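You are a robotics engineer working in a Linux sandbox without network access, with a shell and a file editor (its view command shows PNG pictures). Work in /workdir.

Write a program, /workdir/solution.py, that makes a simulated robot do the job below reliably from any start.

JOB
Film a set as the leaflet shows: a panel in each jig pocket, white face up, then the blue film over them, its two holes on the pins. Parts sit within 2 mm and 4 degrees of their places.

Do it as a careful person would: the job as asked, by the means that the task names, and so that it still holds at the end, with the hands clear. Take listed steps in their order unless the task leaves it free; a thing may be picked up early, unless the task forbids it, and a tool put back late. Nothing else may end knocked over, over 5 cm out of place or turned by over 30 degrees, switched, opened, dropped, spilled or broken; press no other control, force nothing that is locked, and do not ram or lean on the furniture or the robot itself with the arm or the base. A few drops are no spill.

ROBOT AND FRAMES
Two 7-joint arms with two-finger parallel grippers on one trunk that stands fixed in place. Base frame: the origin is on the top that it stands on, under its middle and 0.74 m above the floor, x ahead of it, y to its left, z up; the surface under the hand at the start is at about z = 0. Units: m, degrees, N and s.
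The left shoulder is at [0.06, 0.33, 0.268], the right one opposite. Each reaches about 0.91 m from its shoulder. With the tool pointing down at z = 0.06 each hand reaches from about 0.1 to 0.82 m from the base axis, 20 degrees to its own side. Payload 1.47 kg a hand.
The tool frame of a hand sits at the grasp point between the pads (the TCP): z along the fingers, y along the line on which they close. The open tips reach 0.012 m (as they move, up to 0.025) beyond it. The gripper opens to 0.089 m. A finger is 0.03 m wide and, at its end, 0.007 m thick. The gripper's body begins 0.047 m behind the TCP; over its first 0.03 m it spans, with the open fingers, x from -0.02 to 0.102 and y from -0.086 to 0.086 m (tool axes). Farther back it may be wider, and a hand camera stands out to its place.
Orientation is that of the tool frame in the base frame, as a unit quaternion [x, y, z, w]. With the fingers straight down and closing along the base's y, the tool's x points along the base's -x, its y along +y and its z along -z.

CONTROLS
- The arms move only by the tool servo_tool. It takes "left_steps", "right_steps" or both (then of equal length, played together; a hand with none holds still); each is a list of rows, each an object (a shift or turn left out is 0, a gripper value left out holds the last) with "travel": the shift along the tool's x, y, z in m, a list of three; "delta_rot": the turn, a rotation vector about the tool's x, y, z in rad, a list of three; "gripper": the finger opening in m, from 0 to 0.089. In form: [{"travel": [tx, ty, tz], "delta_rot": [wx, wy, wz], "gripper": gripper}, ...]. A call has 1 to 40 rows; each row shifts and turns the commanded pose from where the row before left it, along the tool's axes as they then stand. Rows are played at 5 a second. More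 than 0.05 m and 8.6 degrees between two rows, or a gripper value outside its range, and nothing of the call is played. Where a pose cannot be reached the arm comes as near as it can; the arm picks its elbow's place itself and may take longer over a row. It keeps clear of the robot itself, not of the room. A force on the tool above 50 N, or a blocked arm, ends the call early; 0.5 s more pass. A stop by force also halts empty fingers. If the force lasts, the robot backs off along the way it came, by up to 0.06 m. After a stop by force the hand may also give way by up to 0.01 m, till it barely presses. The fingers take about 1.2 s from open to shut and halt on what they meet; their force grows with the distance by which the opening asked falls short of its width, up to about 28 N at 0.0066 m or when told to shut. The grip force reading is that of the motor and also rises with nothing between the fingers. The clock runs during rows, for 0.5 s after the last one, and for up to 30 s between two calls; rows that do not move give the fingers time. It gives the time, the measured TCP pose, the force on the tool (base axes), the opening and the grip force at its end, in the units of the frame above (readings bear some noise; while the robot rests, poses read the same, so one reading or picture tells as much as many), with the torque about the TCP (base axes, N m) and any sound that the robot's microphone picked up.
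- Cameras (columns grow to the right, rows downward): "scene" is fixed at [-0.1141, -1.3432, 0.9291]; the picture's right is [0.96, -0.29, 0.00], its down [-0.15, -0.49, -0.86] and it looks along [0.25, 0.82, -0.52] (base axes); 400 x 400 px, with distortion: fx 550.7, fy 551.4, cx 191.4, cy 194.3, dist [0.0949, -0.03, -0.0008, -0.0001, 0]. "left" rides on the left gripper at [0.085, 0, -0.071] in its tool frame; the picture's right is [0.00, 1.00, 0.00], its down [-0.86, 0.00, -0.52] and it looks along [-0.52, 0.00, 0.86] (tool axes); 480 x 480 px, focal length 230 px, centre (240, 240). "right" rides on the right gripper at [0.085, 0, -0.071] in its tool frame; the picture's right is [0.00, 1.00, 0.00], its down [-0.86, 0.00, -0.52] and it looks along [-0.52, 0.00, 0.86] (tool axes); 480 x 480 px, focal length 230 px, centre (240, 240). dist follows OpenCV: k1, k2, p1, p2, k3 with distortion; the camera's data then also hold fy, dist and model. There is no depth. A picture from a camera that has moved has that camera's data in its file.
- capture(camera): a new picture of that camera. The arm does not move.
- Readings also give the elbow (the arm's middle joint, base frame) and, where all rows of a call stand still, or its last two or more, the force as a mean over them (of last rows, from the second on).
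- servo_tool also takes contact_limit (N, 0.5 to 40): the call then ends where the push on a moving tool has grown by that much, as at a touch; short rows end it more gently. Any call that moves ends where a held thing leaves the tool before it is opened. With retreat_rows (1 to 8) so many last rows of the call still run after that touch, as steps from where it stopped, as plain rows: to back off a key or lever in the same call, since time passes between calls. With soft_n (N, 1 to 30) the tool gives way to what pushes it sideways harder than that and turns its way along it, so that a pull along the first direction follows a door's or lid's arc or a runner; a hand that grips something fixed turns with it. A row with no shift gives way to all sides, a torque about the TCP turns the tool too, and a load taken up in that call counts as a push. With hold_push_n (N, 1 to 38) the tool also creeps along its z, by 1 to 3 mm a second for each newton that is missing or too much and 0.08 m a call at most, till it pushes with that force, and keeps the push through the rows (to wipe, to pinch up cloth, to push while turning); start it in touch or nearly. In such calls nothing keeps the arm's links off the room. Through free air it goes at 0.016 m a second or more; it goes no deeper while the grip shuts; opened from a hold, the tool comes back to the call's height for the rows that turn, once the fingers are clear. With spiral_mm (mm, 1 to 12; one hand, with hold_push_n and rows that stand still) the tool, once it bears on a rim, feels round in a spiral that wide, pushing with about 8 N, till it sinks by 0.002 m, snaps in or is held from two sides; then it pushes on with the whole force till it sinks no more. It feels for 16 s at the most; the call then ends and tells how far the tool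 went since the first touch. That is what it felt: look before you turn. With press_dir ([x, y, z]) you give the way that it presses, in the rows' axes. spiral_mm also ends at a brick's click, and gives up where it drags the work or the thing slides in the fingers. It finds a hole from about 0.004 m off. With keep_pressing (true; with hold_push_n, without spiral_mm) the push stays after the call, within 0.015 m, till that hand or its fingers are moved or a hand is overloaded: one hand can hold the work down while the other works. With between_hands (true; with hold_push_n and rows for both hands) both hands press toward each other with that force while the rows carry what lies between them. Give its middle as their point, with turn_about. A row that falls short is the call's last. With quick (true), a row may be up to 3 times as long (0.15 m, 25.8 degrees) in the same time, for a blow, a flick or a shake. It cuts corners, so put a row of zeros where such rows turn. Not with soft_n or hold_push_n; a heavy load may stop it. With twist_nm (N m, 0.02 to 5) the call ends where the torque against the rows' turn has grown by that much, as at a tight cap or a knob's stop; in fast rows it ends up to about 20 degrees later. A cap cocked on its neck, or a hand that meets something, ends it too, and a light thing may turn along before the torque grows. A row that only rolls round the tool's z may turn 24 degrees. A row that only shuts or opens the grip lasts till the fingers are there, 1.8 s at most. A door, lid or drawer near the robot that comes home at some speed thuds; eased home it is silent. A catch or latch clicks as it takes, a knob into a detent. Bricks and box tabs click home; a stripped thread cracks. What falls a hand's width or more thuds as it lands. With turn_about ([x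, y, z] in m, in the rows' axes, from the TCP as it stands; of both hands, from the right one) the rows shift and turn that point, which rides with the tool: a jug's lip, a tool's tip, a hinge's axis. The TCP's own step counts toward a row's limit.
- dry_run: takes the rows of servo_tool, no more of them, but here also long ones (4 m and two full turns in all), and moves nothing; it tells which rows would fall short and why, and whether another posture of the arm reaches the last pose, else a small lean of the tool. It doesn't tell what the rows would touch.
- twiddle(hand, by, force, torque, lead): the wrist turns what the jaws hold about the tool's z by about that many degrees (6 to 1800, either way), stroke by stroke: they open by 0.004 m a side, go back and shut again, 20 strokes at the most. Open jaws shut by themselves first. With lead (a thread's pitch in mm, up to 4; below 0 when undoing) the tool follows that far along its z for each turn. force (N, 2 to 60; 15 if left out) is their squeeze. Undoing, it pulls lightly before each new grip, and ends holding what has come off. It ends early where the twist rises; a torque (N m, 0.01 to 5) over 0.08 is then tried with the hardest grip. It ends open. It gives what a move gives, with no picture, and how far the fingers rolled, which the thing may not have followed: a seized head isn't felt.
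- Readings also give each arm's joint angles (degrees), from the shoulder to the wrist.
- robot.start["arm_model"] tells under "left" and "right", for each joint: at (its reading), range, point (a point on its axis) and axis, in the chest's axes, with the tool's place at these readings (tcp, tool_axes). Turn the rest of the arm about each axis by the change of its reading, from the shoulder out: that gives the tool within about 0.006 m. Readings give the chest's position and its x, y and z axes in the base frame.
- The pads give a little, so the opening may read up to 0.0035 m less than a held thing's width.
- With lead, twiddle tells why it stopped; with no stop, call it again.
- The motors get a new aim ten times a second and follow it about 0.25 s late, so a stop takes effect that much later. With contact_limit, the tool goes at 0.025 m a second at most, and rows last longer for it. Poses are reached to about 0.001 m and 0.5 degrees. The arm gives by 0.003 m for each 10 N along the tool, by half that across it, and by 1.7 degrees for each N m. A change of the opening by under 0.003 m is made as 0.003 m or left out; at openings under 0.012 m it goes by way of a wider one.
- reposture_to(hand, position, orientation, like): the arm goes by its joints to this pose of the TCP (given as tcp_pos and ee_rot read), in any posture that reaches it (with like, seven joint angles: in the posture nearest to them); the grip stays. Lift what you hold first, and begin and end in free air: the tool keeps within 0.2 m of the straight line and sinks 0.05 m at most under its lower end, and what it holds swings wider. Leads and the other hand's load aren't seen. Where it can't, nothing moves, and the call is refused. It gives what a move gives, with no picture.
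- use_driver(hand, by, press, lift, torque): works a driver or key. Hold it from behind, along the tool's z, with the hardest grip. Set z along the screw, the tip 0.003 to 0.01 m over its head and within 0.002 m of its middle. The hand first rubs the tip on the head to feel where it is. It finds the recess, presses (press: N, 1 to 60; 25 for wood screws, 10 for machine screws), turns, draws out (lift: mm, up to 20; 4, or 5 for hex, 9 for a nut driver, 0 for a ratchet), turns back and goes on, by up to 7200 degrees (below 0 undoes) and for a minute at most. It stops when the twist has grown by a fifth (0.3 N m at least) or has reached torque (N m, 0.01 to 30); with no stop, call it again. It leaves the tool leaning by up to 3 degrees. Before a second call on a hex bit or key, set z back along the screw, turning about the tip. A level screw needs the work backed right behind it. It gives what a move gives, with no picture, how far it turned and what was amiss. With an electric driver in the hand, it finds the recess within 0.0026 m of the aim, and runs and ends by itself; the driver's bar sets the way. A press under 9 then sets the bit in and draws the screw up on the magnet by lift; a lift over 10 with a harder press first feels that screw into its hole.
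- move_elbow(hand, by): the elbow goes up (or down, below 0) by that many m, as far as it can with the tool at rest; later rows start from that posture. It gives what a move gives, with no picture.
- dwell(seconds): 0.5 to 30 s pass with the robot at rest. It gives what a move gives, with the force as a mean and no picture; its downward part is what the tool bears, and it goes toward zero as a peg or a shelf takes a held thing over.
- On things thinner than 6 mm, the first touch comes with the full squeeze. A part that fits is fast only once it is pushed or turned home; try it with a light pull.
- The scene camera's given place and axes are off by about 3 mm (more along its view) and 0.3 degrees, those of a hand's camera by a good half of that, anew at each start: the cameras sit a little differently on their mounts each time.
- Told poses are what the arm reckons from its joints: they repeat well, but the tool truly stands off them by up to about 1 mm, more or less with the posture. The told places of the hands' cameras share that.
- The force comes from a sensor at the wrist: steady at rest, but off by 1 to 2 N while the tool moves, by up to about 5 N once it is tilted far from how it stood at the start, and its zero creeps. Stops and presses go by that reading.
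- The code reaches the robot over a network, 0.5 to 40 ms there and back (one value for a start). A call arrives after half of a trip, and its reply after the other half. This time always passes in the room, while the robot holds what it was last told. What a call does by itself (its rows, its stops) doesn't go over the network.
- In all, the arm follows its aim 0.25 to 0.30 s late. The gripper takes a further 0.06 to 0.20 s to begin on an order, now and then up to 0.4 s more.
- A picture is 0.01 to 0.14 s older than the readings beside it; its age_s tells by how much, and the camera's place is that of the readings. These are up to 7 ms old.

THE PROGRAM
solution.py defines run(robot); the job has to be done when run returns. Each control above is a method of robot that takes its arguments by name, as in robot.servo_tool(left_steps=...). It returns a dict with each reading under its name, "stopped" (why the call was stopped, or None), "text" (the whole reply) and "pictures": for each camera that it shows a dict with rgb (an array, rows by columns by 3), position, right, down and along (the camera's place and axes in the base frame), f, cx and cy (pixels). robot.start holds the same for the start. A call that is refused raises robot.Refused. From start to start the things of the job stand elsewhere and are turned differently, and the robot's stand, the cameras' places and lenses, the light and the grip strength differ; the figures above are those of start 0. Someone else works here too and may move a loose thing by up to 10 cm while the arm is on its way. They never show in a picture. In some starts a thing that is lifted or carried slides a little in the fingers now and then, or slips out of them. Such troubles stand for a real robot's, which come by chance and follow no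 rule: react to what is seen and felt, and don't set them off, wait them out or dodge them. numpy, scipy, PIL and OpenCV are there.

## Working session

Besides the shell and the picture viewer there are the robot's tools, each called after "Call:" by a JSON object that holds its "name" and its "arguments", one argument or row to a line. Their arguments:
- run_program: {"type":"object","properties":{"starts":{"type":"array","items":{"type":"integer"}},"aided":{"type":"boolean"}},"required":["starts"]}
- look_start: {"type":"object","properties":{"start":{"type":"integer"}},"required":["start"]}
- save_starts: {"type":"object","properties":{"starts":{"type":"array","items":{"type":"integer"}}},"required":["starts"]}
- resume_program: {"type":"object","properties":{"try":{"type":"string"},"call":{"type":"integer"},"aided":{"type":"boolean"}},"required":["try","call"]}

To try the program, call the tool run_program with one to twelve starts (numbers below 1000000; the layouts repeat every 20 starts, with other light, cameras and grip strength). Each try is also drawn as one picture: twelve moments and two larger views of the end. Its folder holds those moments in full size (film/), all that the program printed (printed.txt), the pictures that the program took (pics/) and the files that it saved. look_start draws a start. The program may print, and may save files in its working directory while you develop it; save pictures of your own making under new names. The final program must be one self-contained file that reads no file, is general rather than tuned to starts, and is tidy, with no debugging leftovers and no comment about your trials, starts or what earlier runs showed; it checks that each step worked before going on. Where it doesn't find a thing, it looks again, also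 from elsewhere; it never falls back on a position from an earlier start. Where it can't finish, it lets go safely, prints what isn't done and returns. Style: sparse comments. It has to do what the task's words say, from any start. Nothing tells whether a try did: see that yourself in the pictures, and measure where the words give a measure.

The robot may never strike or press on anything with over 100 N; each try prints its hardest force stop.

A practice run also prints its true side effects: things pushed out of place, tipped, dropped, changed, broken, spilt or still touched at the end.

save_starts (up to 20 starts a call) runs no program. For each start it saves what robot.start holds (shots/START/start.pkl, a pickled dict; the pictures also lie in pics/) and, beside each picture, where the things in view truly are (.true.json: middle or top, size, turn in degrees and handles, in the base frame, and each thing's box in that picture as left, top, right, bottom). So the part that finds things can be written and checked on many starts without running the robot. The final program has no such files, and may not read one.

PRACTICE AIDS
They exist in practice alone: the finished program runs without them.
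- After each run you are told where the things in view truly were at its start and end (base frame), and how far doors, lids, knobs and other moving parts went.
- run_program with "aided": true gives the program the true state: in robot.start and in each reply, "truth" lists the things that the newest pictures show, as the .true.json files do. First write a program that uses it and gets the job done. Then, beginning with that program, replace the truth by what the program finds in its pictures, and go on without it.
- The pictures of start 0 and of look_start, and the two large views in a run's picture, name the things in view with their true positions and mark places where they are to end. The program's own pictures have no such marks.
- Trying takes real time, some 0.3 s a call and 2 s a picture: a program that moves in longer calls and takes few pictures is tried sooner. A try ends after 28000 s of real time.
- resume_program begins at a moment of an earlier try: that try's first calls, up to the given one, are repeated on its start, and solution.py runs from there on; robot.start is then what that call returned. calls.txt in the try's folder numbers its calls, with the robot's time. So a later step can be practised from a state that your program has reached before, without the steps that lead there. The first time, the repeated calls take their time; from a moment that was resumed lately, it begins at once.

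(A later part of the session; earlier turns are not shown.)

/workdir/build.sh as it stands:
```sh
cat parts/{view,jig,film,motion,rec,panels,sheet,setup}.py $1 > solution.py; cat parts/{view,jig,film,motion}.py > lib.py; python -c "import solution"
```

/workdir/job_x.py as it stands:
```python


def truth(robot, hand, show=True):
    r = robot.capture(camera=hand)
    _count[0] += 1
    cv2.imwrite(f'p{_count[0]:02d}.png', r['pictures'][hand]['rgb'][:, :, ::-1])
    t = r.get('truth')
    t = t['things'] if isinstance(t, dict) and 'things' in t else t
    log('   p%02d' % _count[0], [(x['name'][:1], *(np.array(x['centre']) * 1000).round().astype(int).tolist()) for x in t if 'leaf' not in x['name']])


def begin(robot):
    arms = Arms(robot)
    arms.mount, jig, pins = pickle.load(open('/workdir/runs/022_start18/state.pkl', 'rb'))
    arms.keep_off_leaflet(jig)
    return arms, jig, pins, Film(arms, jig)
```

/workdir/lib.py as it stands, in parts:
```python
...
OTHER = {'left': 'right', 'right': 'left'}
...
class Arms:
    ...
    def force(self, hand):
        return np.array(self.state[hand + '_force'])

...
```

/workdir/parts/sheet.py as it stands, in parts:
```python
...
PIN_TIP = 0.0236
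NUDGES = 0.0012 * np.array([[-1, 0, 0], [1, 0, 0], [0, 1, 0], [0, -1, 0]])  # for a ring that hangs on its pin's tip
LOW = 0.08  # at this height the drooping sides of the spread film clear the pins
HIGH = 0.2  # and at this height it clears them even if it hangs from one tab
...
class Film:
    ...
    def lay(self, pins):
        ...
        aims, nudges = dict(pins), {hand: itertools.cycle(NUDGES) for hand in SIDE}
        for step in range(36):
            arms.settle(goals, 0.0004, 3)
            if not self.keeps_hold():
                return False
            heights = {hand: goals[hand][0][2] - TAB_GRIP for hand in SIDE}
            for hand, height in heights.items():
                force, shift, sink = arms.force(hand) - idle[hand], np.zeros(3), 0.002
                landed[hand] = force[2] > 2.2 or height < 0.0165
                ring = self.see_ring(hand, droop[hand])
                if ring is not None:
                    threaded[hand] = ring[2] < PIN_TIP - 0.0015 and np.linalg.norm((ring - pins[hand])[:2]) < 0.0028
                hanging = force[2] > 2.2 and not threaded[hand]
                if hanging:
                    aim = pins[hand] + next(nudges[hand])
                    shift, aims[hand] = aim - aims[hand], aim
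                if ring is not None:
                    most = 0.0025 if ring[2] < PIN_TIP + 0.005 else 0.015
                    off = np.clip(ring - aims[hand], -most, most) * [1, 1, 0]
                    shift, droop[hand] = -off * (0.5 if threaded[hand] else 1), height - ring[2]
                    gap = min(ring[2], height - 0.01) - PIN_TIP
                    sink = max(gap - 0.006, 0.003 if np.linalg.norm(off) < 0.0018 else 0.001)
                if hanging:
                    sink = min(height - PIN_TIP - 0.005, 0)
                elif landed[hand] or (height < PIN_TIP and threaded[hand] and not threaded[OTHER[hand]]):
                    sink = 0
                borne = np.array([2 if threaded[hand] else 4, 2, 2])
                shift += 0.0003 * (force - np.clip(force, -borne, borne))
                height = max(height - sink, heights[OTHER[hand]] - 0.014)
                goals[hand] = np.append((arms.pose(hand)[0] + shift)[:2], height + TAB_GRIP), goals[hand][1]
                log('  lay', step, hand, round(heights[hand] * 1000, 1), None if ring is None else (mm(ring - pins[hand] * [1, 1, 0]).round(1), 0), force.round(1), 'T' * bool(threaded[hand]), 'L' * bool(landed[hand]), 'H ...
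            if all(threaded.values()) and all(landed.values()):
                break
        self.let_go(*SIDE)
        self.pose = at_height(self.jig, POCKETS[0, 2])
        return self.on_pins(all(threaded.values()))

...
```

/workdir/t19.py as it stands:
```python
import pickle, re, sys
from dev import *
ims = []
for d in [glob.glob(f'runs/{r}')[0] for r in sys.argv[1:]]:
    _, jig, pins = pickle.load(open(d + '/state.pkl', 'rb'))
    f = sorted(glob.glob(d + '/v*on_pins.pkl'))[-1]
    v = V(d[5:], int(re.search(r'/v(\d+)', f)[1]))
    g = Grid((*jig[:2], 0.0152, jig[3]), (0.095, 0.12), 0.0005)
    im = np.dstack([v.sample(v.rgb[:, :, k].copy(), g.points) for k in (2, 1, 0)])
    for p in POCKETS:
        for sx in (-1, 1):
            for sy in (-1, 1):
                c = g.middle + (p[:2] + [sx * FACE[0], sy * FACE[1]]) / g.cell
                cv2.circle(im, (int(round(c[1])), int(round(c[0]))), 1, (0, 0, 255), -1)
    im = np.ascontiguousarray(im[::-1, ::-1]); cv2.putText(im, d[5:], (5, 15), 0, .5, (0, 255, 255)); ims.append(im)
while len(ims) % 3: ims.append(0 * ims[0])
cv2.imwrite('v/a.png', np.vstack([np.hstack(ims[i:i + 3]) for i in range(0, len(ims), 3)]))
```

```bash
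cd /workdir; for d in runs/062_*; do echo "$d steps $(grep -c '  lay ' $d/log.txt) hang $(grep -c ' H$' $d/log.txt) $(grep check $d/log.txt | tail -1 | cut -c1-80) cal $(grep -c '^cal' $d/log.txt)"; done; for s in 73 78; do echo == $s; grep "  lay " runs/062_start$s/log.txt | sed 's/(array(//; s/), 0)//' | awk '$4<33' | cut -c1-90 | head -40; done; grep -B8 -A6 "meet the other" runs/062_start74/log.txt | cut -c1-170
```

```text
runs/062_start72 steps 26 hang 0   check {1: array([0.9]), -1: array([0.41])} cal 4
runs/062_start73 steps 28 hang 0   check {1: array([1.7]), -1: array([1.])} cal 4
runs/062_start74 steps 28 hang 0   check {1: array([0.46]), -1: array([0.38])} cal 4
runs/062_start75 steps 26 hang 0   check {1: array([0.21]), -1: array([0.71])} cal 4
runs/062_start76 steps 28 hang 0   check {1: array([0.82]), -1: array([0.63])} cal 4
runs/062_start77 steps 26 hang 0   check {1: array([0.37]), -1: array([0.2])} cal 4
runs/062_start78 steps 72 hang 1   check {1: array([0.84]), -1: array([0.81])} cal 4
runs/062_start79 steps 40 hang 1   check {1: array([0.06]), -1: array([0.99])} cal 4
runs/062_start80 steps 0 hang 0  cal 0
runs/062_start81 steps 28 hang 0   check {1: array([0.44]), -1: array([1.05])} cal 4
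runs/062_start82 steps 26 hang 0   check {1: array([0.43]), -1: array([0.28])} cal 4
runs/062_start83 steps 24 hang 0   check {1: array([0.64]), -1: array([0.53])} cal 4
== 73
  lay 6 left 31.0 [-0.7,  0. , 24.3] [ 1.5 -0.3  0. ]   
  lay 6 right 31.0 [-0.9, -0. , 25.2] [-1.4  0.2  1. ]   
  lay 7 left 28.0 [-0.2,  0.2, 22.3] [ 1.1 -0.4 -0.4]   
  lay 7 right 28.0 [-0.4, -0.1, 24.5] [-2.4  0.6  0.4]   
  lay 8 left 25.0 [-0.3,  0.2, 21.4] [ 1.5  0.  -0.2] T  
  lay 8 right 25.0 [-0.7,  0.1, 23.3] [-2.4  0.1  0.3]   
  lay 9 left 22.0 [-0.2, -0.1, 20.3] [ 1.5 -0.6 -0.6] T  
  lay 9 right 22.0 [-0.5, -0.3, 22.4] [-3.3  0.3  0.5]   
  lay 10 left 22.0 [-0.2, -0.1, 20.4] [ 1.5 -0.6 -0.7] T  
  lay 10 right 19.0 [-0. , -0.1, 21. ] [-2.9 -0.2  0.6] T  
  lay 11 left 22.0 [ 0. , -0.1, 20.1] [ 1.1 -0.7 -0.5] T  
  lay 11 right 16.0 [-0.4,  0.3, 17.7] [-1.5  0.5  0.7] T L 
  lay 12 left 19.0 [ 0.1,  0.4, 18.2] [ 0.6  0.4 -0.4] T  
  lay 12 right 16.0 [-0.5,  0.1, 18. ] [-0.7 -1.   0.8] T L 
  lay 13 left 16.0 [-0.2,  0.2, 17.1] [1.1 1.6 1.4] T L 
  lay 13 right 16.0 [ 0. , -0.4, 17.1] [-1.5 -1.9  1. ] T L 
== 78
  lay 6 left 31.0 [-0.8, -0.9, 23.6] [-0.2 -1.5  0.3]   
  lay 6 right 31.0 [-0.6, -0.6, 25.3] [ 0.1  1.  -0.1]   
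  lay 7 left 28.0 [-1.1, -0.6, 23. ] [-1.  -2.8  0.7]   
  lay 7 right 28.0 [-1.3, -0.4, 24.7] [1.1 1.6 0. ]   
  lay 8 left 25.0 [-0.7, -0.5, 21. ] [-0.9 -2.7  0.7] T  
  lay 8 right 25.0 [-1.3,  0.4, 23.8] [ 0.9  1.8 -0.2]   
  lay 9 left 22.0 [-0.6, -0.4, 20.8] [-1.8 -0.5  4.8] T L 
  lay 9 right 22.0 [-0.8,  0.4, 23.2] [0.3 2.6 1.4]   
  lay 10 left 22.0 [-0.7, -0.7, 20.9] [-1.7 -0.9  4.4] T L 
  lay 10 right 19.0 [-1. ,  0.4, 22.6] [ 0.3 -0.1  3.2]  L H
  lay 11 left 22.0 [-0.5, -0.6, 19.8] [-0.7 -2.1  2. ] T  
  lay 11 right 28.6 [-0.5,  0.6, 25.6] [ 0.2  2.2 -0.7]   
  lay 12 left 22.0 [-0.5, -0.6, 19.8] [-0.6 -2.   1.6] T  
  lay 12 right 25.6 [-0.9,  0.8, 25.1] [ 1.2  3.1 -0.2]   
  lay 13 left 22.0 [-0.5, -0.7, 19.6] [-0.7 -2.1  1.8] T  
  lay 13 right 22.6 [-1. ,  1.1, 25.2] [0.9 3.4 0. ]   
  lay 14 left 22.0 [-0.5, -0.7, 19.8] [-0.8 -2.1  1.7] T  
  lay 14 right 19.6 [-1. ,  1.4, 25. ] [1.1 4.1 0.3]   
  lay 15 left 22.0 [-0.2, -0.5, 19.8] [-0.7 -1.8  1.7] T  
  lay 15 right 16.6 [-0.5,  1.6, 25.4] [0.8 3.7 0.4]   
  lay 16 left 22.0 [-0.1, -0.5, 19.6] [-0.9 -2.   1.6] T  
  lay 16 right 13.6 [ 0.6,  2.2, 25.7] [0.6 4.4 0.7]  L 
  lay 17 left 22.0 [-0.2, -0.5, 19.8] [-0.7 -2.   1.6] T  
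  lay 17 right 13.6 [ 0.5,  2.2, 25.7] [1.2 4.9 0.7]  L 
  lay 18 left 22.0 [-0.1, -0.5, 19.8] [-0.7 -2.   1.7] T  
  lay 18 right 13.6 [ 0.4,  2.2, 25.6] [1.1 5.  0.8]  L 
  lay 19 left 22.0 [-0.2, -0.5, 19.9] [-0.8 -2.   1.6] T  
  lay 19 right 13.6 [ 0.4,  2.2, 25.6] [1.2 4.8 0.7]  L 
  lay 20 left 22.0 [-0.2, -0.5, 19.8] [-0.6 -2.1  1.8] T  
  lay 20 right 13.6 [ 0.4,  2.2, 25.6] [1.  4.9 0.6]  L 
  lay 21 left 22.0 [-0.1, -0.5, 19.6] [-0.7 -2.   1.7] T  
  lay 21 right 13.6 [ 0.4,  2.2, 25.7] [1.  4.8 0.7]  L 
  lay 22 left 22.0 [-0.1, -0.5, 19.6] [-0.8 -2.1  1.7] T  
  lay 22 right 13.6 [ 0.3,  2.2, 25.7] [1.2 4.8 0.8]  L 
  lay 23 left 22.0 [-0.1, -0.5, 19.5] [-0.8 -2.   1.9] T  
  lay 23 right 13.6 [ 0.3,  2.2, 25.8] [1.  4.8 0.7]  L 
  lay 24 left 22.0 [-0.1, -0.5, 19.6] [-0.7 -2.   1.7] T  
  lay 24 right 13.6 [ 0.3,  2.2, 25.8] [1.  4.7 0.8]  L 
  lay 25 left 22.0 [-0.1, -0.5, 19.5] [-0.8 -2.   1.8] T  
  lay 25 right 13.6 [ 0.4,  2.2, 25.7] [1.  4.7 0.7]  L 
  [view] v026_left_seat t=198
  held [ -9.27  -0.19  20.04  90.4   -0.6  139.98] off [ 2.04 -0.12] [-0.21  0.64  0.  ] jig [249.7  -19.7    0.38  -0.08]
  [view] v027_left_seat t=198
  held [ -9.22   0.17  20.46  90.28  -0.45 139.95] off [0.37 0.08] [ 0.1  -0.35  0.15] jig [249.99 -19.61   0.27  -0.08]
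  touch [0.06 0.08 0.61]
  [view] v028_left_sees_seated t=204
  placed (array([-0.25, -0.24, -0.19]), array([ 0.03, -0.27,  0.46])) True
choose [190. 298.  15.  -1.] Grip(hand='right', yaw=-90, pitch=20, width=0.038, cost=3) [27.3, 17.6, 8.6, 8.1, 16.9, 14.4, 61.6, 18.3, 11.3]
  [short] right [189.89 298.2   63.  ] 230.8 0.2 (row 2: the arm would meet the other arm; short by 0.038 m and 0.0 degrees) [45.2, 21.0, 38.5, 90.5, -12.3, 53.2, -3.7]
  [view] v029_right_take t=223
panel [189.89 298.44  15.    -0.99] -> [190.13 297.66  14.95  -0.61  -0.47  -0.41]
  [view] v030_left_survey t=234
  [view] v031_left_survey t=236
seated [np.True_, np.True_, np.True_, np.True_, False, False] [array([318., 295.,  15.,   3.]), array([189., 297.,  15.,   0.])]
choose [189. 297.  15.   0.] Grip(hand='left', yaw=-90, pitch=40, width=0.038, cost=2) [28.1, 17.8, 8.6, 11.7, 16.7, 14.4, 60.7, 18.5, 11.3]
```

```bash
cd /workdir; python t19.py 062_start73 062_start78 062_start74 062_start77 062_start82 062_start76
```

```text
(no output)
```

View /workdir/v/a.png

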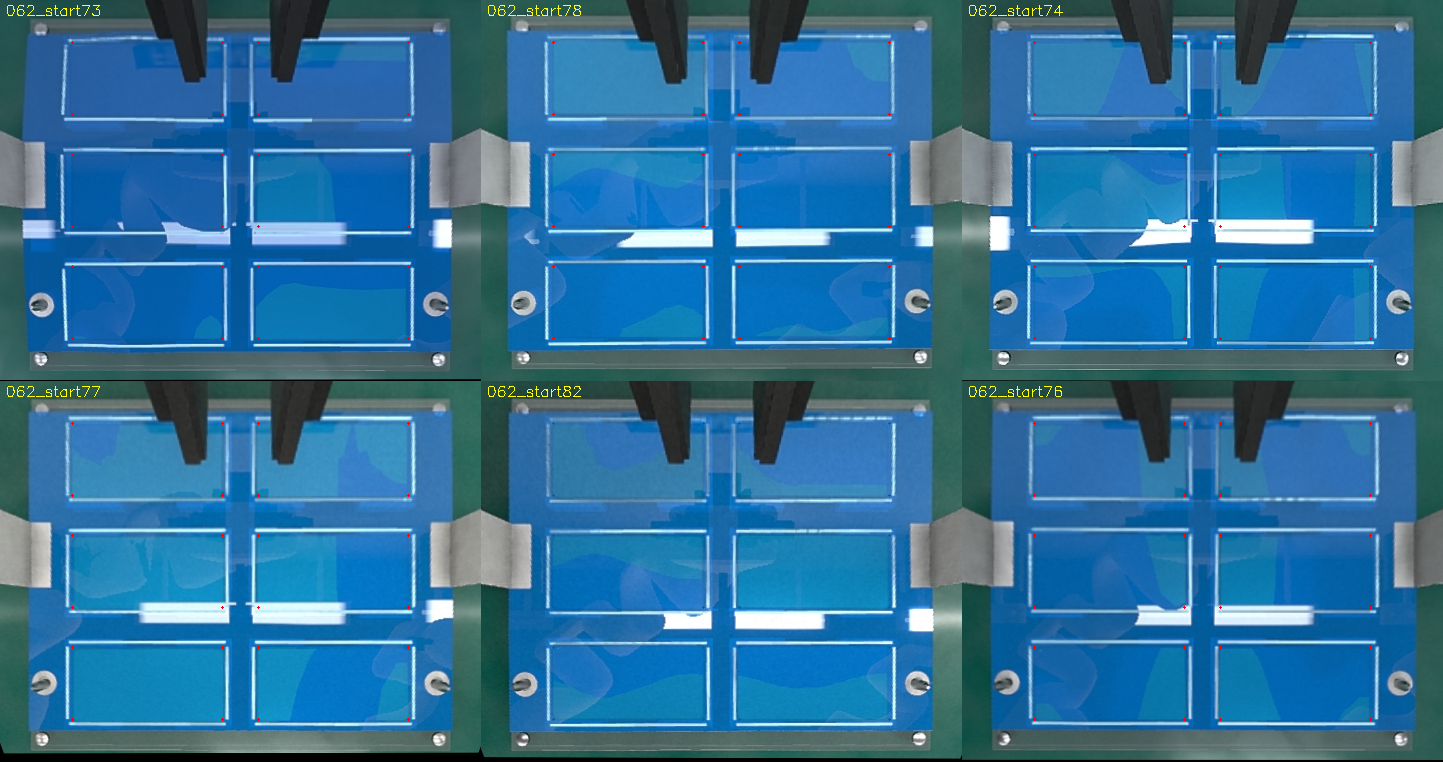

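```bash
cd /workdir; ls runs/062_start73/film | tail -4; ls runs/062_start73/pics | tail -3; python - <<'EOF'
import cv2, glob, numpy as np
fs = sorted(glob.glob('runs/062_start73/film/*'))
for f in fs[-3:]: print(f, cv2.imread(f).shape)
EOF
```

```text
08_218s.png
09_273s.png
10_322s.png
11_384s.png
355_right.png
364_left.json
364_left.png
runs/062_start73/film/09_273s.png (400, 640, 3)
runs/062_start73/film/10_322s.png (400, 640, 3)
runs/062_start73/film/11_384s.png (400, 640, 3)
```

View /workdir/runs/062_start73/film.png

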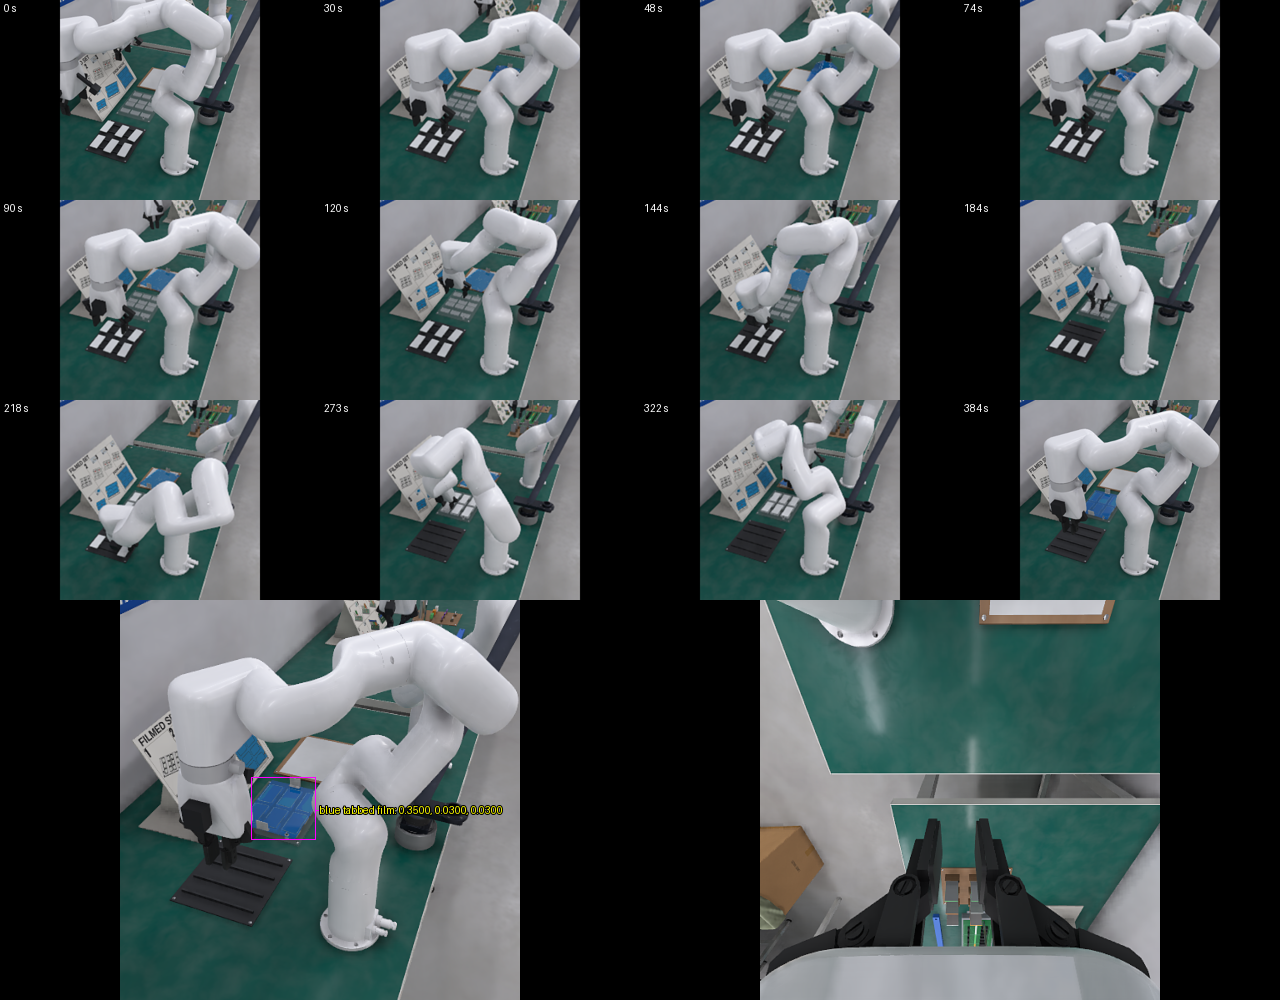

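```bash
cd /workdir; python - <<'EOF'
import cv2, glob, numpy as np
a = cv2.imread('runs/062_start73/pics/364_left.png'); b = cv2.imread(sorted(glob.glob('runs/062_start75/pics/*left.png'))[-1])
cv2.imwrite('v/a.png', np.vstack([cv2.resize(i[60:310, 50:430], None, fx=2.6, fy=2.6, interpolation=cv2.INTER_CUBIC) for i in (a, b)]))
EOF
```

```text
(no output)
```

View /workdir/v/a.png

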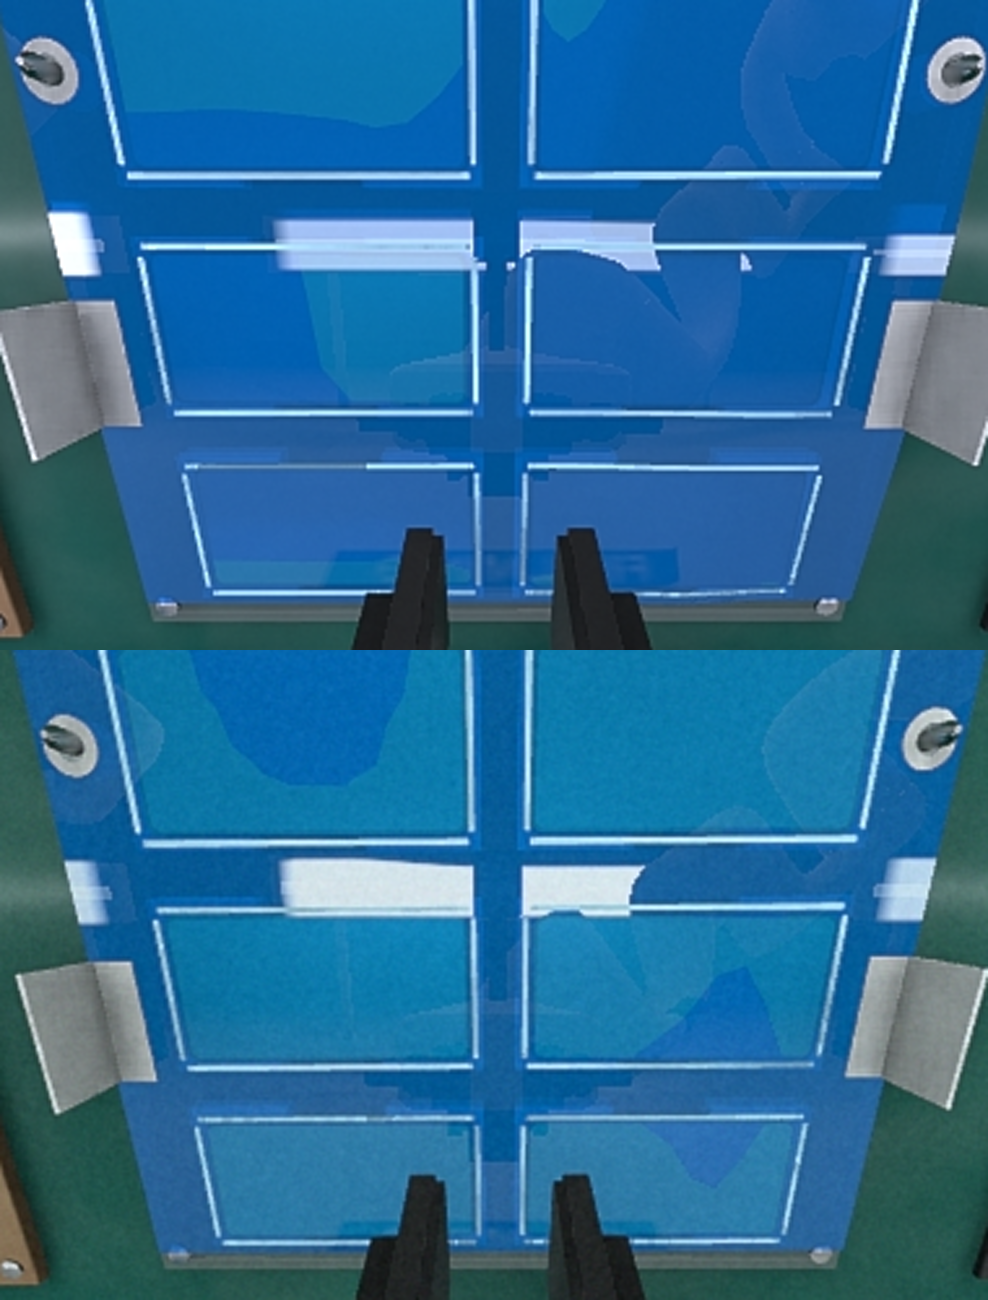

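```bash
cd /workdir; ls v | head -30; python - <<'EOF'
import cv2, glob, numpy as np, json
best = []
for f in glob.glob('shots/*/pics/*.true.json'):
    for t in json.load(open(f))['things']:
        if 'leaflet' in t['name'] and t.get('box'):
            l, tp, r, b = t['box']; best.append(((r - l) * (b - tp), f, t['box']))
best.sort(reverse=True); print(best[:6])
ims = []
for _, f, (l, t, r, b) in [x for x in best if 'scene' in x[1]][:4]:
    im = cv2.imread(f.replace('.true.json', '.png'))[max(int(t), 0):int(b), max(int(l), 0):int(r)]
    ims.append(cv2.resize(im, (600, 600), interpolation=cv2.INTER_CUBIC))
cv2.imwrite('v/a.png', np.vstack([np.hstack(ims[:2]), np.hstack(ims[2:])]))
EOF
for d in runs/06[0-2]_*; do echo -n "${d:5} "; grep "  lay " $d/log.txt | tail -2 | sed 's/(array(//; s/), 0)//; s/  */ /g' | awk '{printf "%s ", $0}' | cut -c1-150; echo; done | grep lay | tail -26
```

```text
a.png
b.png
c.png
[(145920, 'shots/14/pics/000_right.true.json', [0, 111, 480, 415]), (119564, 'shots/1/pics/000_right.true.json', [0, 127, 421, 411]), (100912, 'shots/13/pics/000_right.true.json', [56, 174, 480, 412]), (92070, 'shots/8/pics/000_left.true.json', [0, 145, 341, 415]), (85284, 'shots/6/pics/000_right.true.json', [52, 204, 466, 410]), (77760, 'shots/19/pics/000_right.true.json', [156, 171, 480, 411])]
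060_start62  lay 11 left 26.5 [ 0.3, 0.3, 19.9] [-0.1 2.5 4. ] T L  lay 11 right 16.3 [-0.4, -0.4, 16.9] [-2.9 -1.7 -0.2] T L 
060_start63  lay 12 left 13.9 [ 0.1, 0.5, 17.1] [-0.1 2. 0.9] T L  lay 12 right 15.8 [-0. , 0.1, 16.4] [-1.3 -2.1 2.4] T L 
060_start64  lay 25 left 20.6 [ 0.5, -0.1, 19.4] [ 1.4 -2.2 1.5] T   lay 25 right 19.7 [-0.4, 0. , 22.5] [-4.7 0.9 3.3] L 
060_start65  lay 12 left 14.4 [-0.2, -0.1, 16.8] [-1.5 -0.3 0.2] T L  lay 12 right 19.5 [ 1. , 0. , 15.7] [-2.3 -0.2 7.1] T L 
060_start66  lay 12 left 16.0 [ 0.3, -0. , 16.8] [-0.7 2.7 3.6] T L  lay 12 right 13.9 [-0.3, -0.2, 16. ] [-2.3 -3.4 1.3] T L 
060_start67  lay 12 left 17.5 [ 0.1, 0. , 16.5] [-5.8 3. 10.7] T L  lay 12 right 14.5 [ 0.4, -0.6, 16.2] [ 0.1 -3.2 4.1] T L 
060_start68  lay 0 left 60.0 [ 5.4, 0.2, 45. ] [-0.3 -6.8 0.1]   lay 0 right 60.0 [ 4.9, -0.2, 43.4] [0.7 6.9 0. ]  
060_start69  lay 12 left 15.7 [-0.4, -0.3, 17. ] [-0.3 0.7 0.6] T L  lay 12 right 15.0 [ 0. , -0.1, 17.3] [ 0.8 -0.9 1.5] T L 
060_start70  lay 11 left 16.0 [ 0.1, 0.6, 16. ] [-3.6 3. 4.1] T L  lay 11 right 16.0 [-0.2, -0.3, 15.9] [ 3. -1.7 1.7] T L 
061_start2  lay 26 left 16.6 [-0.7, -0. , 18.4] [-1.8 1.6 5.3] T L   lay 26 right 19.8 [-0. , -0.8, 15.2] [-1.2 -2.6 4.4] T L  
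061_start46  lay 12 left 20.1 [-0.5, 0. , 18.5] [-2.5 0.6 4.2] T L   lay 12 right 18.0 [ 0.3, -0.9, 17. ] [-0.7 -3.6 3.8] T L  
061_start50  lay 14 left 13.9 [ 0.2, 0. , 17.7] [-4.1 1.8 3.2] T L   lay 14 right 14.9 [-0.4, -0.4, 21.1] [-1.2 -0.8 0.6] T L  
061_start64  lay 12 left 16.4 [-0.3, 0.4, 18.1] [-2. 2.5 3.9] T L   lay 12 right 16.0 [-0.1, -0.3, 18.6] [-3.2 -2.1 0.9] T L  
061_start68  lay 16 left 25.6 [-0.9, -0.4, 16.1] [1. 0.6 3.5] T L   lay 16 right 19.0 [-0.1, -0.2, 16.3] [-4. -3.2 6.6] T L  
061_start71  lay 12 left 15.6 [-0.8, 0.1, 19.1] [-2.3 0.5 0.9] T L   lay 12 right 16.2 [ 0.4, -0.2, 17.1] [ 0. -1.3 0.5] T L  
062_start72  lay 12 left 18.4 [-0.2, 0. , 17.1] [-1.3 5.3 6.6] T L   lay 12 right 13.7 [-0. , -0.5, 16.1] [-1.2 -4.6 4. ] T L  
062_start73  lay 13 left 16.0 [-0.2, 0.2, 17.1] [1.1 1.6 1.4] T L   lay 13 right 16.0 [ 0. , -0.4, 17.1] [-1.5 -1.9 1. ] T L  
062_start74  lay 13 left 16.3 [ 0.3, 0.6, 16.2] [-2.4 3.3 0.8] T L   lay 13 right 17.5 [ 0.5, 0.1, 15.5] [-0.6 -4.8 9. ] T L  
062_start75  lay 12 left 16.0 [-0. , 0.5, 17.2] [-0.9 1.6 0.8] T L   lay 12 right 16.0 [-0.4, -0.3, 17.7] [ 0.6 -1.4 2.7] T L  
062_start76  lay 13 left 13.8 [ 0.1, 0.3, 18.4] [-2.4 3. 0. ] T L   lay 13 right 15.8 [-0.4, 0.1, 21.4] [-1.9 -2.3 0.9] T L  
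062_start77  lay 12 left 28.1 [ 0.1, 0.3, 17.2] [-0.7 1.3 3.7] T L   lay 12 right 15.1 [-0.3, 0.2, 17.4] [-3.9 -2.6 4.8] T L  
062_start78  lay 35 left 22.0 [-0.2, -0.5, 19.7] [-0.7 -2.2 1.8] T   lay 35 right 13.6 [ 0.4, 2.1, 25.6] [1.2 4.8 0.6] L  
062_start79  lay 19 left 14.8 [ 0.2, 0.2, 17. ] [-2.2 3. 3. ] T L   lay 19 right 13.6 [-0.9, -0. , 18.3] [-0.7 -0.9 6.2] T L  
062_start81  lay 13 left 16.0 [-0.4, 0.2, 16.8] [-1.7 2.3 0.6] T L   lay 13 right 14.6 [-0.2, -0.1, 18.9] [ 2. -1.9 0.1] T L  
062_start82  lay 12 left 19.9 [-0.7, 0.1, 15.4] [-3.6 3.3 6.8] T L   lay 12 right 16.0 [ 0.1, -0.2, 17.4] [-2.2 -1.8 3.5] T L  
062_start83  lay 11 left 15.9 [-0.2, 0. , 17.1] [-1.1 -1.3 0. ] T L   lay 11 right 16.3 [-0.5, -0.2, 17.1] [1.7 1.4 0.6] T L  
```

View /workdir/v/a.png

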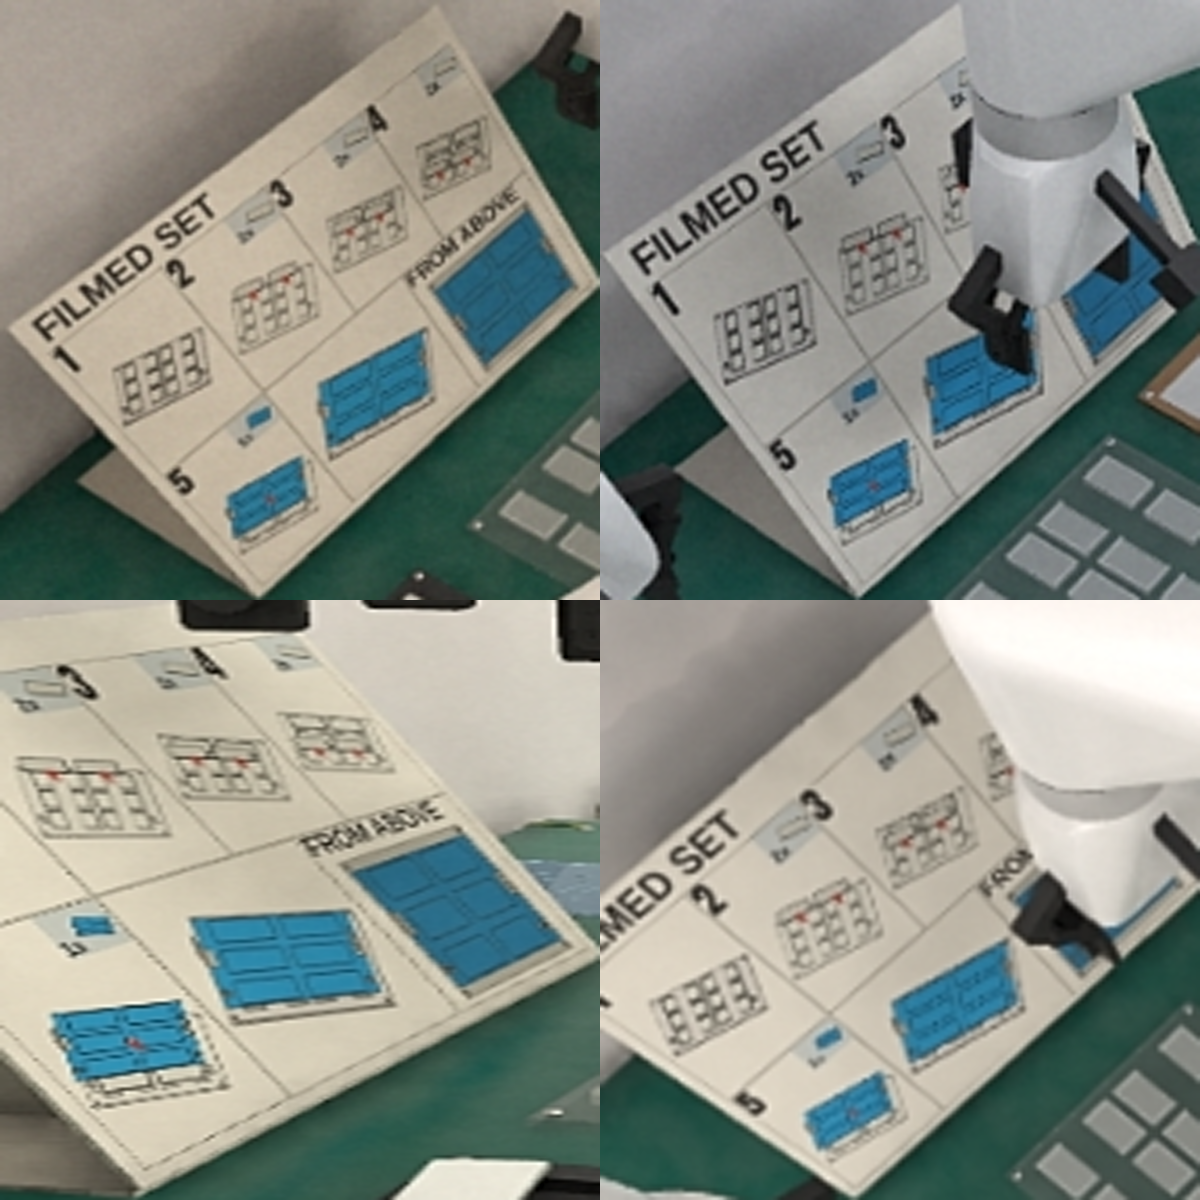

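```bash
cd /workdir; python - <<'EOF'
p='parts/sheet.py'; s=open(p).read()
s=s.replace('''                landed[hand] = force[2] > 2.2 or height < 0.0165
''','''                borne = force[2] > 2.2
                landed[hand] = borne or height < FLAT + 0.0005
''')
s=s.replace('''                hanging = force[2] > 2.2 and not threaded[hand]
''','''                hanging = not threaded[hand] and (borne or (ring is not None and height < PIN_TIP - 0.005))
''')
s=s.replace('''                borne = np.array([2 if threaded[hand] else 4, 2, 2])
                shift += 0.0003 * (force - np.clip(force, -borne, borne))
                height = max(height - sink, heights[OTHER[hand]] - 0.014)
''','''                allowed = np.array([2 if threaded[hand] else 4, 2, 2])
                shift += 0.0003 * (force - np.clip(force, -allowed, allowed))
                height = max(height - sink, heights[OTHER[hand]] - 0.014, FLAT)
''')
s=s.replace('''LOW = 0.08 ''','''FLAT = 0.013  # with its tabs' feet this low the film lies on the panels
LOW = 0.08 ''')
open(p,'w').write(s)
EOF
bash build.sh; ls job*.py; ls -d runs/*start0* runs/*start20 runs/*start60 runs/*start80 2>/dev/null; grep -v "view" runs/062_start80/log.txt | cut -c1-150 | head -50
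```

```text
job_a.py
job_d.py
job_e1.py
job_e2.py
job_e3.py
job_e4.py
job_f1.py
job_f2.py
job_f3.py
job_f4.py
job_f5.py
job_f6.py
job_g1.py
job_g2.py
job_g3.py
job_h1.py
job_h2.py
job_h3.py
job_h4.py
job_h5.py
job_r1.py
job_r2.py
job_v.py
job_x.py
runs/011_start20
runs/019_start0
runs/021_start0
runs/053_start0
runs/054_start0
runs/055_start0
runs/060_start60
runs/062_start80
jig 0.55369186 [ 350. -168.    0.    0.]
film 0.41 [ 264. -264.    5.  -90.] None
film 0.19 [ 264. -316.    5.  -90.] None
film 0.8 [ 258. -184.    5.   22.] [ 258.25 -181.81    4.88   21.17]
  strain 2.198299409376883 True
  plans [(4.5, 1, 0, [350.0, 102.0, 10.0, 0.0])]
  plans [(0.4, 1, 0, [350.0, -438.0, 10.0, 12.0])]
  end right [220.17 -83.62   5.2   21.27] [220.71 -83.74   5.03  21.27] False
  end right [220.31 -83.86   5.17  21.27] [220.78 -83.97   5.07  21.27] True
    peel [(34, [2.0, -4.0, 1.0])]
    peel [(34, [5.0, 4.0, -14.0])]
    peel [(34, [5.0, 6.0, -24.0])]
    peel [(37, [3.0, 3.0, -25.0])]
    peel [(40, [-3.0, 2.0, -26.0])]
    peel [(44, [-2.0, -2.0, -26.0])]
    peel [(49, [-2.0, -0.0, -26.0])]
    peel [(54, [-4.0, 3.0, -26.0])]
film 0.76 [ 258.25 -181.81    5.     22.  ] [ 258.57 -181.99    6.2    21.42]
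  strain 2.1979442035138534 True
  plans [(5.0, -1, 0, [350.0, 102.0, 10.0, 0.0])]
  plans [(0.5, -1, 0, [350.0, -438.0, 10.0, 0.0])]
  end right [ 296.71 -282.46    5.76   21.65] [ 296.36 -282.11    5.77   21.65] False
  end right [ 297.87 -281.42    3.83   22.41] [ 296.35 -282.11    5.77   22.41] True
  touched [ 296.35 -282.11   14.33   22.41]
    peel [(44, [-6.0, 27.0, 2.0])]
    peel [(44, [2.0, 4.0, -11.0])]
    peel [(44, [7.0, 2.0, -24.0])]
    peel [(44, [8.0, 1.0, -34.0])]
    peel [(52, [4.0, -22.0, -11.0])]
film 0.76 [ 258.57 -181.99    5.     22.  ] [ 258.72 -181.85    6.45   21.4 ]
  strain 2.1820399219454876 True
  plans [(14.5, 1, 0, [350.0, 102.0, 10.0, 0.0])]
  plans [(10.4, 1, 0, [350.0, -438.0, 10.0, 12.0])]
  end right [220.16 -83.6    4.79  21.18] [220.   -84.25   6.32  21.18] False
  end right [219.82 -83.95   4.81  21.18] [220.45 -84.1    4.87  21.18] True
    peel [(34, [2.0, 4.0, -12.0])]
    peel [(34, [5.0, 4.0, -20.0])]
    peel [(36, [2.0, 4.0, -25.0])]
    peel [(39, [1.0, 3.0, -25.0])]
    peel [(44, [-2.0, -2.0, -26.0])]
    peel [(49, [-3.0, -1.0, -25.0])]
    peel [(53, [-2.0, 1.0, -26.0])]
film 0.75 [ 258.72 -181.85    5.     22.  ] [ 258.61 -182.03    6.38   21.43]
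  strain 2.199322952709294 True
  plans [(15.0, -1, 0, [350.0, 102.0, 10.0, 0.0])]
  plans [(10.5, -1, 0, [350.0, -438.0, 10.0, 0.0])]
  end right [ 296.49 -282.33    5.8    21.68] [ 296.01 -282.34    5.82   21.68] False
  end right [ 296.82 -282.08    5.33   22.23] [ 295.41 -282.84    8.43   22.23] True
  touched [ 295.41 -282.84   14.33   22.23]
    peel [(43, [-6.0, 25.0, 2.0])]
```

Call:
{"name": "run_program", "arguments": {
  "starts": [71,73,78]
}}

```text
start 71: the program ran to its end; ended at 393 s after 311 calls; force stops 0; side effects: none; picture: runs/063_start71/film.png
truly, at the start (base frame, m): framed light panel middle [0.419, 0.351, 0.014], turned -90.0 degrees; framed light panel middle [0.415, 0.253, 0.014], turned -94.0 degrees; framed light panel middle [0.349, 0.352, 0.014], turned -92.0 degrees; framed light panel middle [0.35, 0.246, 0.014], turned -91.0 degrees; framed light panel middle [0.277, 0.343, 0.014], turned -84.0 degrees; framed light panel middle [0.282, 0.247, 0.014], turned -90.0 degrees; blue tabbed film middle [0.56, -0.441, 0.013], turned -44.0 degrees; filming leaflet middle [0.573, 0.04, 0.133], turned -91.0 degrees
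truly, at the end (base frame, m): blue tabbed film middle [0.351, 0.03, 0.028], turned -90.0 degrees
  no fit in hand
Done: six panels are seated and the film lies on both pins.

start 73: the program ran to its end; ended at 368 s after 306 calls; force stops 0; side effects: none; picture: runs/063_start73/film.png
truly, at the start (base frame, m): framed light panel middle [0.419, 0.351, 0.014], turned -90.0 degrees; framed light panel middle [0.429, 0.249, 0.014], turned -91.0 degrees; framed light panel middle [0.349, 0.352, 0.014], turned -92.0 degrees; framed light panel middle [0.348, 0.253, 0.014], turned -92.0 degrees; framed light panel middle [0.283, 0.352, 0.014], turned -88.0 degrees; framed light panel middle [0.278, 0.255, 0.014], turned -97.0 degrees; blue tabbed film middle [0.222, -0.357, 0.015], turned 95.0 degrees; filming leaflet middle [0.574, 0.011, 0.133], turned -89.0 degrees
truly, at the end (base frame, m): blue tabbed film middle [0.351, 0.029, 0.028], turned -90.0 degrees
Done: six panels are seated and the film lies on both pins.

start 78: the program ran to its end; ended at 374 s after 315 calls; force stops 0; side effects: none; picture: runs/063_start78/film.png
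truly, at the start (base frame, m): framed light panel middle [0.414, 0.145, 0.014], turned -87.0 degrees; framed light panel middle [0.429, 0.047, 0.014], turned -92.0 degrees; framed light panel middle [0.349, 0.153, 0.014], turned -92.0 degrees; framed light panel middle [0.35, 0.046, 0.014], turned -91.0 degrees; framed light panel middle [0.293, 0.153, 0.014], turned -90.0 degrees; framed light panel middle [0.289, 0.047, 0.014], turned -88.0 degrees; blue tabbed film middle [0.145, -0.473, 0.016], turned 2.0 degrees; filming leaflet middle [0.581, -0.099, 0.133], turned -88.0 degrees
truly, at the end (base frame, m): blue tabbed film middle [0.35, -0.17, 0.028], turned -90.0 degrees
  [short] left [220. 530. 330.] 5.8 0.6  [-16.7, -47.7, -20.7, 135.2, -15.5, 90.6, -121.6]
Done: six panels are seated and the film lies on both pins.
```

```bash
cd /workdir; ls runs | tail -4; ls -la job_h*.py job_x.py job_r*.py | cut -c24-; for r in 019 021 053 054 055; do echo == $r; cat runs/${r}_start0/printed.txt | cut -c1-160 | head -8; done; ls runs/062_start80/*.pkl | head -8; cat vm.py
```

```text
062_start83
063_start71
063_start73
063_start78
t  250 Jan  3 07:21 job_h1.py
t 1108 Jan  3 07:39 job_h2.py
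t 1578 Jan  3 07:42 job_h3.py
t 1497 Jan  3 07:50 job_h4.py
t  905 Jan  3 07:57 job_h5.py
t 1389 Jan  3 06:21 job_r1.py
t  771 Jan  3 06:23 job_r2.py
t  623 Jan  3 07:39 job_x.py
== 019
  [short] right [ 263.26 -185.42  310.  ] 272.6 1.7 stopped in row 4 (right hand): the force on the tool passed its limit at 50 N (the readings are from after t
  [short] right [ 260.1  -186.09  310.  ] 277.5 1.4 stopped in row 3 (right hand): the force on the tool passed its limit at 51 N (the readings are from after t
  [short] right [ 260.63 -186.18  310.  ] 281.9 0.9 stopped in row 3 (right hand): the force on the tool passed its limit at 52 N (the readings are from after t
Not done: the film could not be taken off the jig, and no panel is in
== 021
  [view] v000_right_reach_tab t=18
  end right [220.11 -82.47   2.    21.35] [219.02 -82.36   3.47  21.13]
  [view] v001_right_reach_tab t=19
  end right [219.02 -82.36   3.47  21.13] [219.19 -82.23   3.53  21.15]
  touch [ 0.11  0.33 27.07] [ 0.  -0.1  0.8]
  [view] v002_right_run t=27
0 False [220.4 -85.1  35.1] [ 0.1 -3.2  0.9] 0.0012
1 False [220.4 -85.1  35.2] [ 0.  -3.3  1.9] 0.0012
== 053
  touched [ 295.59 -280.98   14.53   22.51]
  touched [ 295.66 -280.79   14.53   22.56]
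Not done: the film could not be laid out beside the jig
== 054
  [short] right [218.2 -82.8  35.6] 5.1 0.3  [17.7, -11.9, 45.0, 164.1, 19.7, 25.2, -157.2]
  [short] right [218.2 -82.8  35.6] 8.9 0.6  [20.5, -13.0, 41.9, 164.1, 19.7, 26.3, -156.9]
  [short] right [218.2 -82.8  35.6] 4.1 1.8  [22.6, -10.1, 39.0, 164.2, 16.7, 24.0, -156.9]
  [short] right [218.2 -82.8  35.6] 10.6 1.2  [24.1, -12.2, 38.3, 164.0, 18.4, 26.0, -157.0]
== 055
  [short] right [218.2 -82.8  35.6] 12.4 1.8  [16.6, -11.8, 47.1, 164.5, 22.5, 26.6, -158.7]
  [short] right [218.2 -82.8  35.6] 10.0 0.6  [16.9, -13.2, 46.2, 163.6, 22.0, 27.0, -159.3]
  [short] right [218.2 -82.8  35.6] 8.5 0.6  [18.0, -13.0, 44.4, 163.6, 20.5, 27.5, -157.9]
  [short] right [218.2 -82.8  35.6] 9.4 0.3  [19.5, -12.8, 42.8, 163.8, 20.5, 26.8, -157.9]
runs/062_start80/v000_left_find_jig.pkl
runs/062_start80/v001_right_locate.pkl
runs/062_start80/v002_right_locate.pkl
runs/062_start80/v003_right_locate.pkl
runs/062_start80/v004_right_reach_tab.pkl
runs/062_start80/v005_right_reach_tab.pkl
runs/062_start80/v006_right_locate.pkl
runs/062_start80/v007_right_reach_tab.pkl
import sys,cv2,numpy as np
from dev import *
run=sys.argv[1]; ns=[int(a) for a in sys.argv[2:]]
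ims=[]
for n in ns:
    im=V(run,n).rgb[:400,:,::-1].copy(); cv2.putText(im,str(n),(5,20),0,.7,(0,255,255),2); ims.append(im)
while len(ims)%3: ims.append(0*ims[0])
cv2.imwrite('v/a.png',np.vstack([np.hstack(ims[i:i+3]) for i in range(0,len(ims),3)]))
```

```bash
cd /workdir; python vm.py 062_start80 0 3 4 5 7 8
```

```text
(no output)
```

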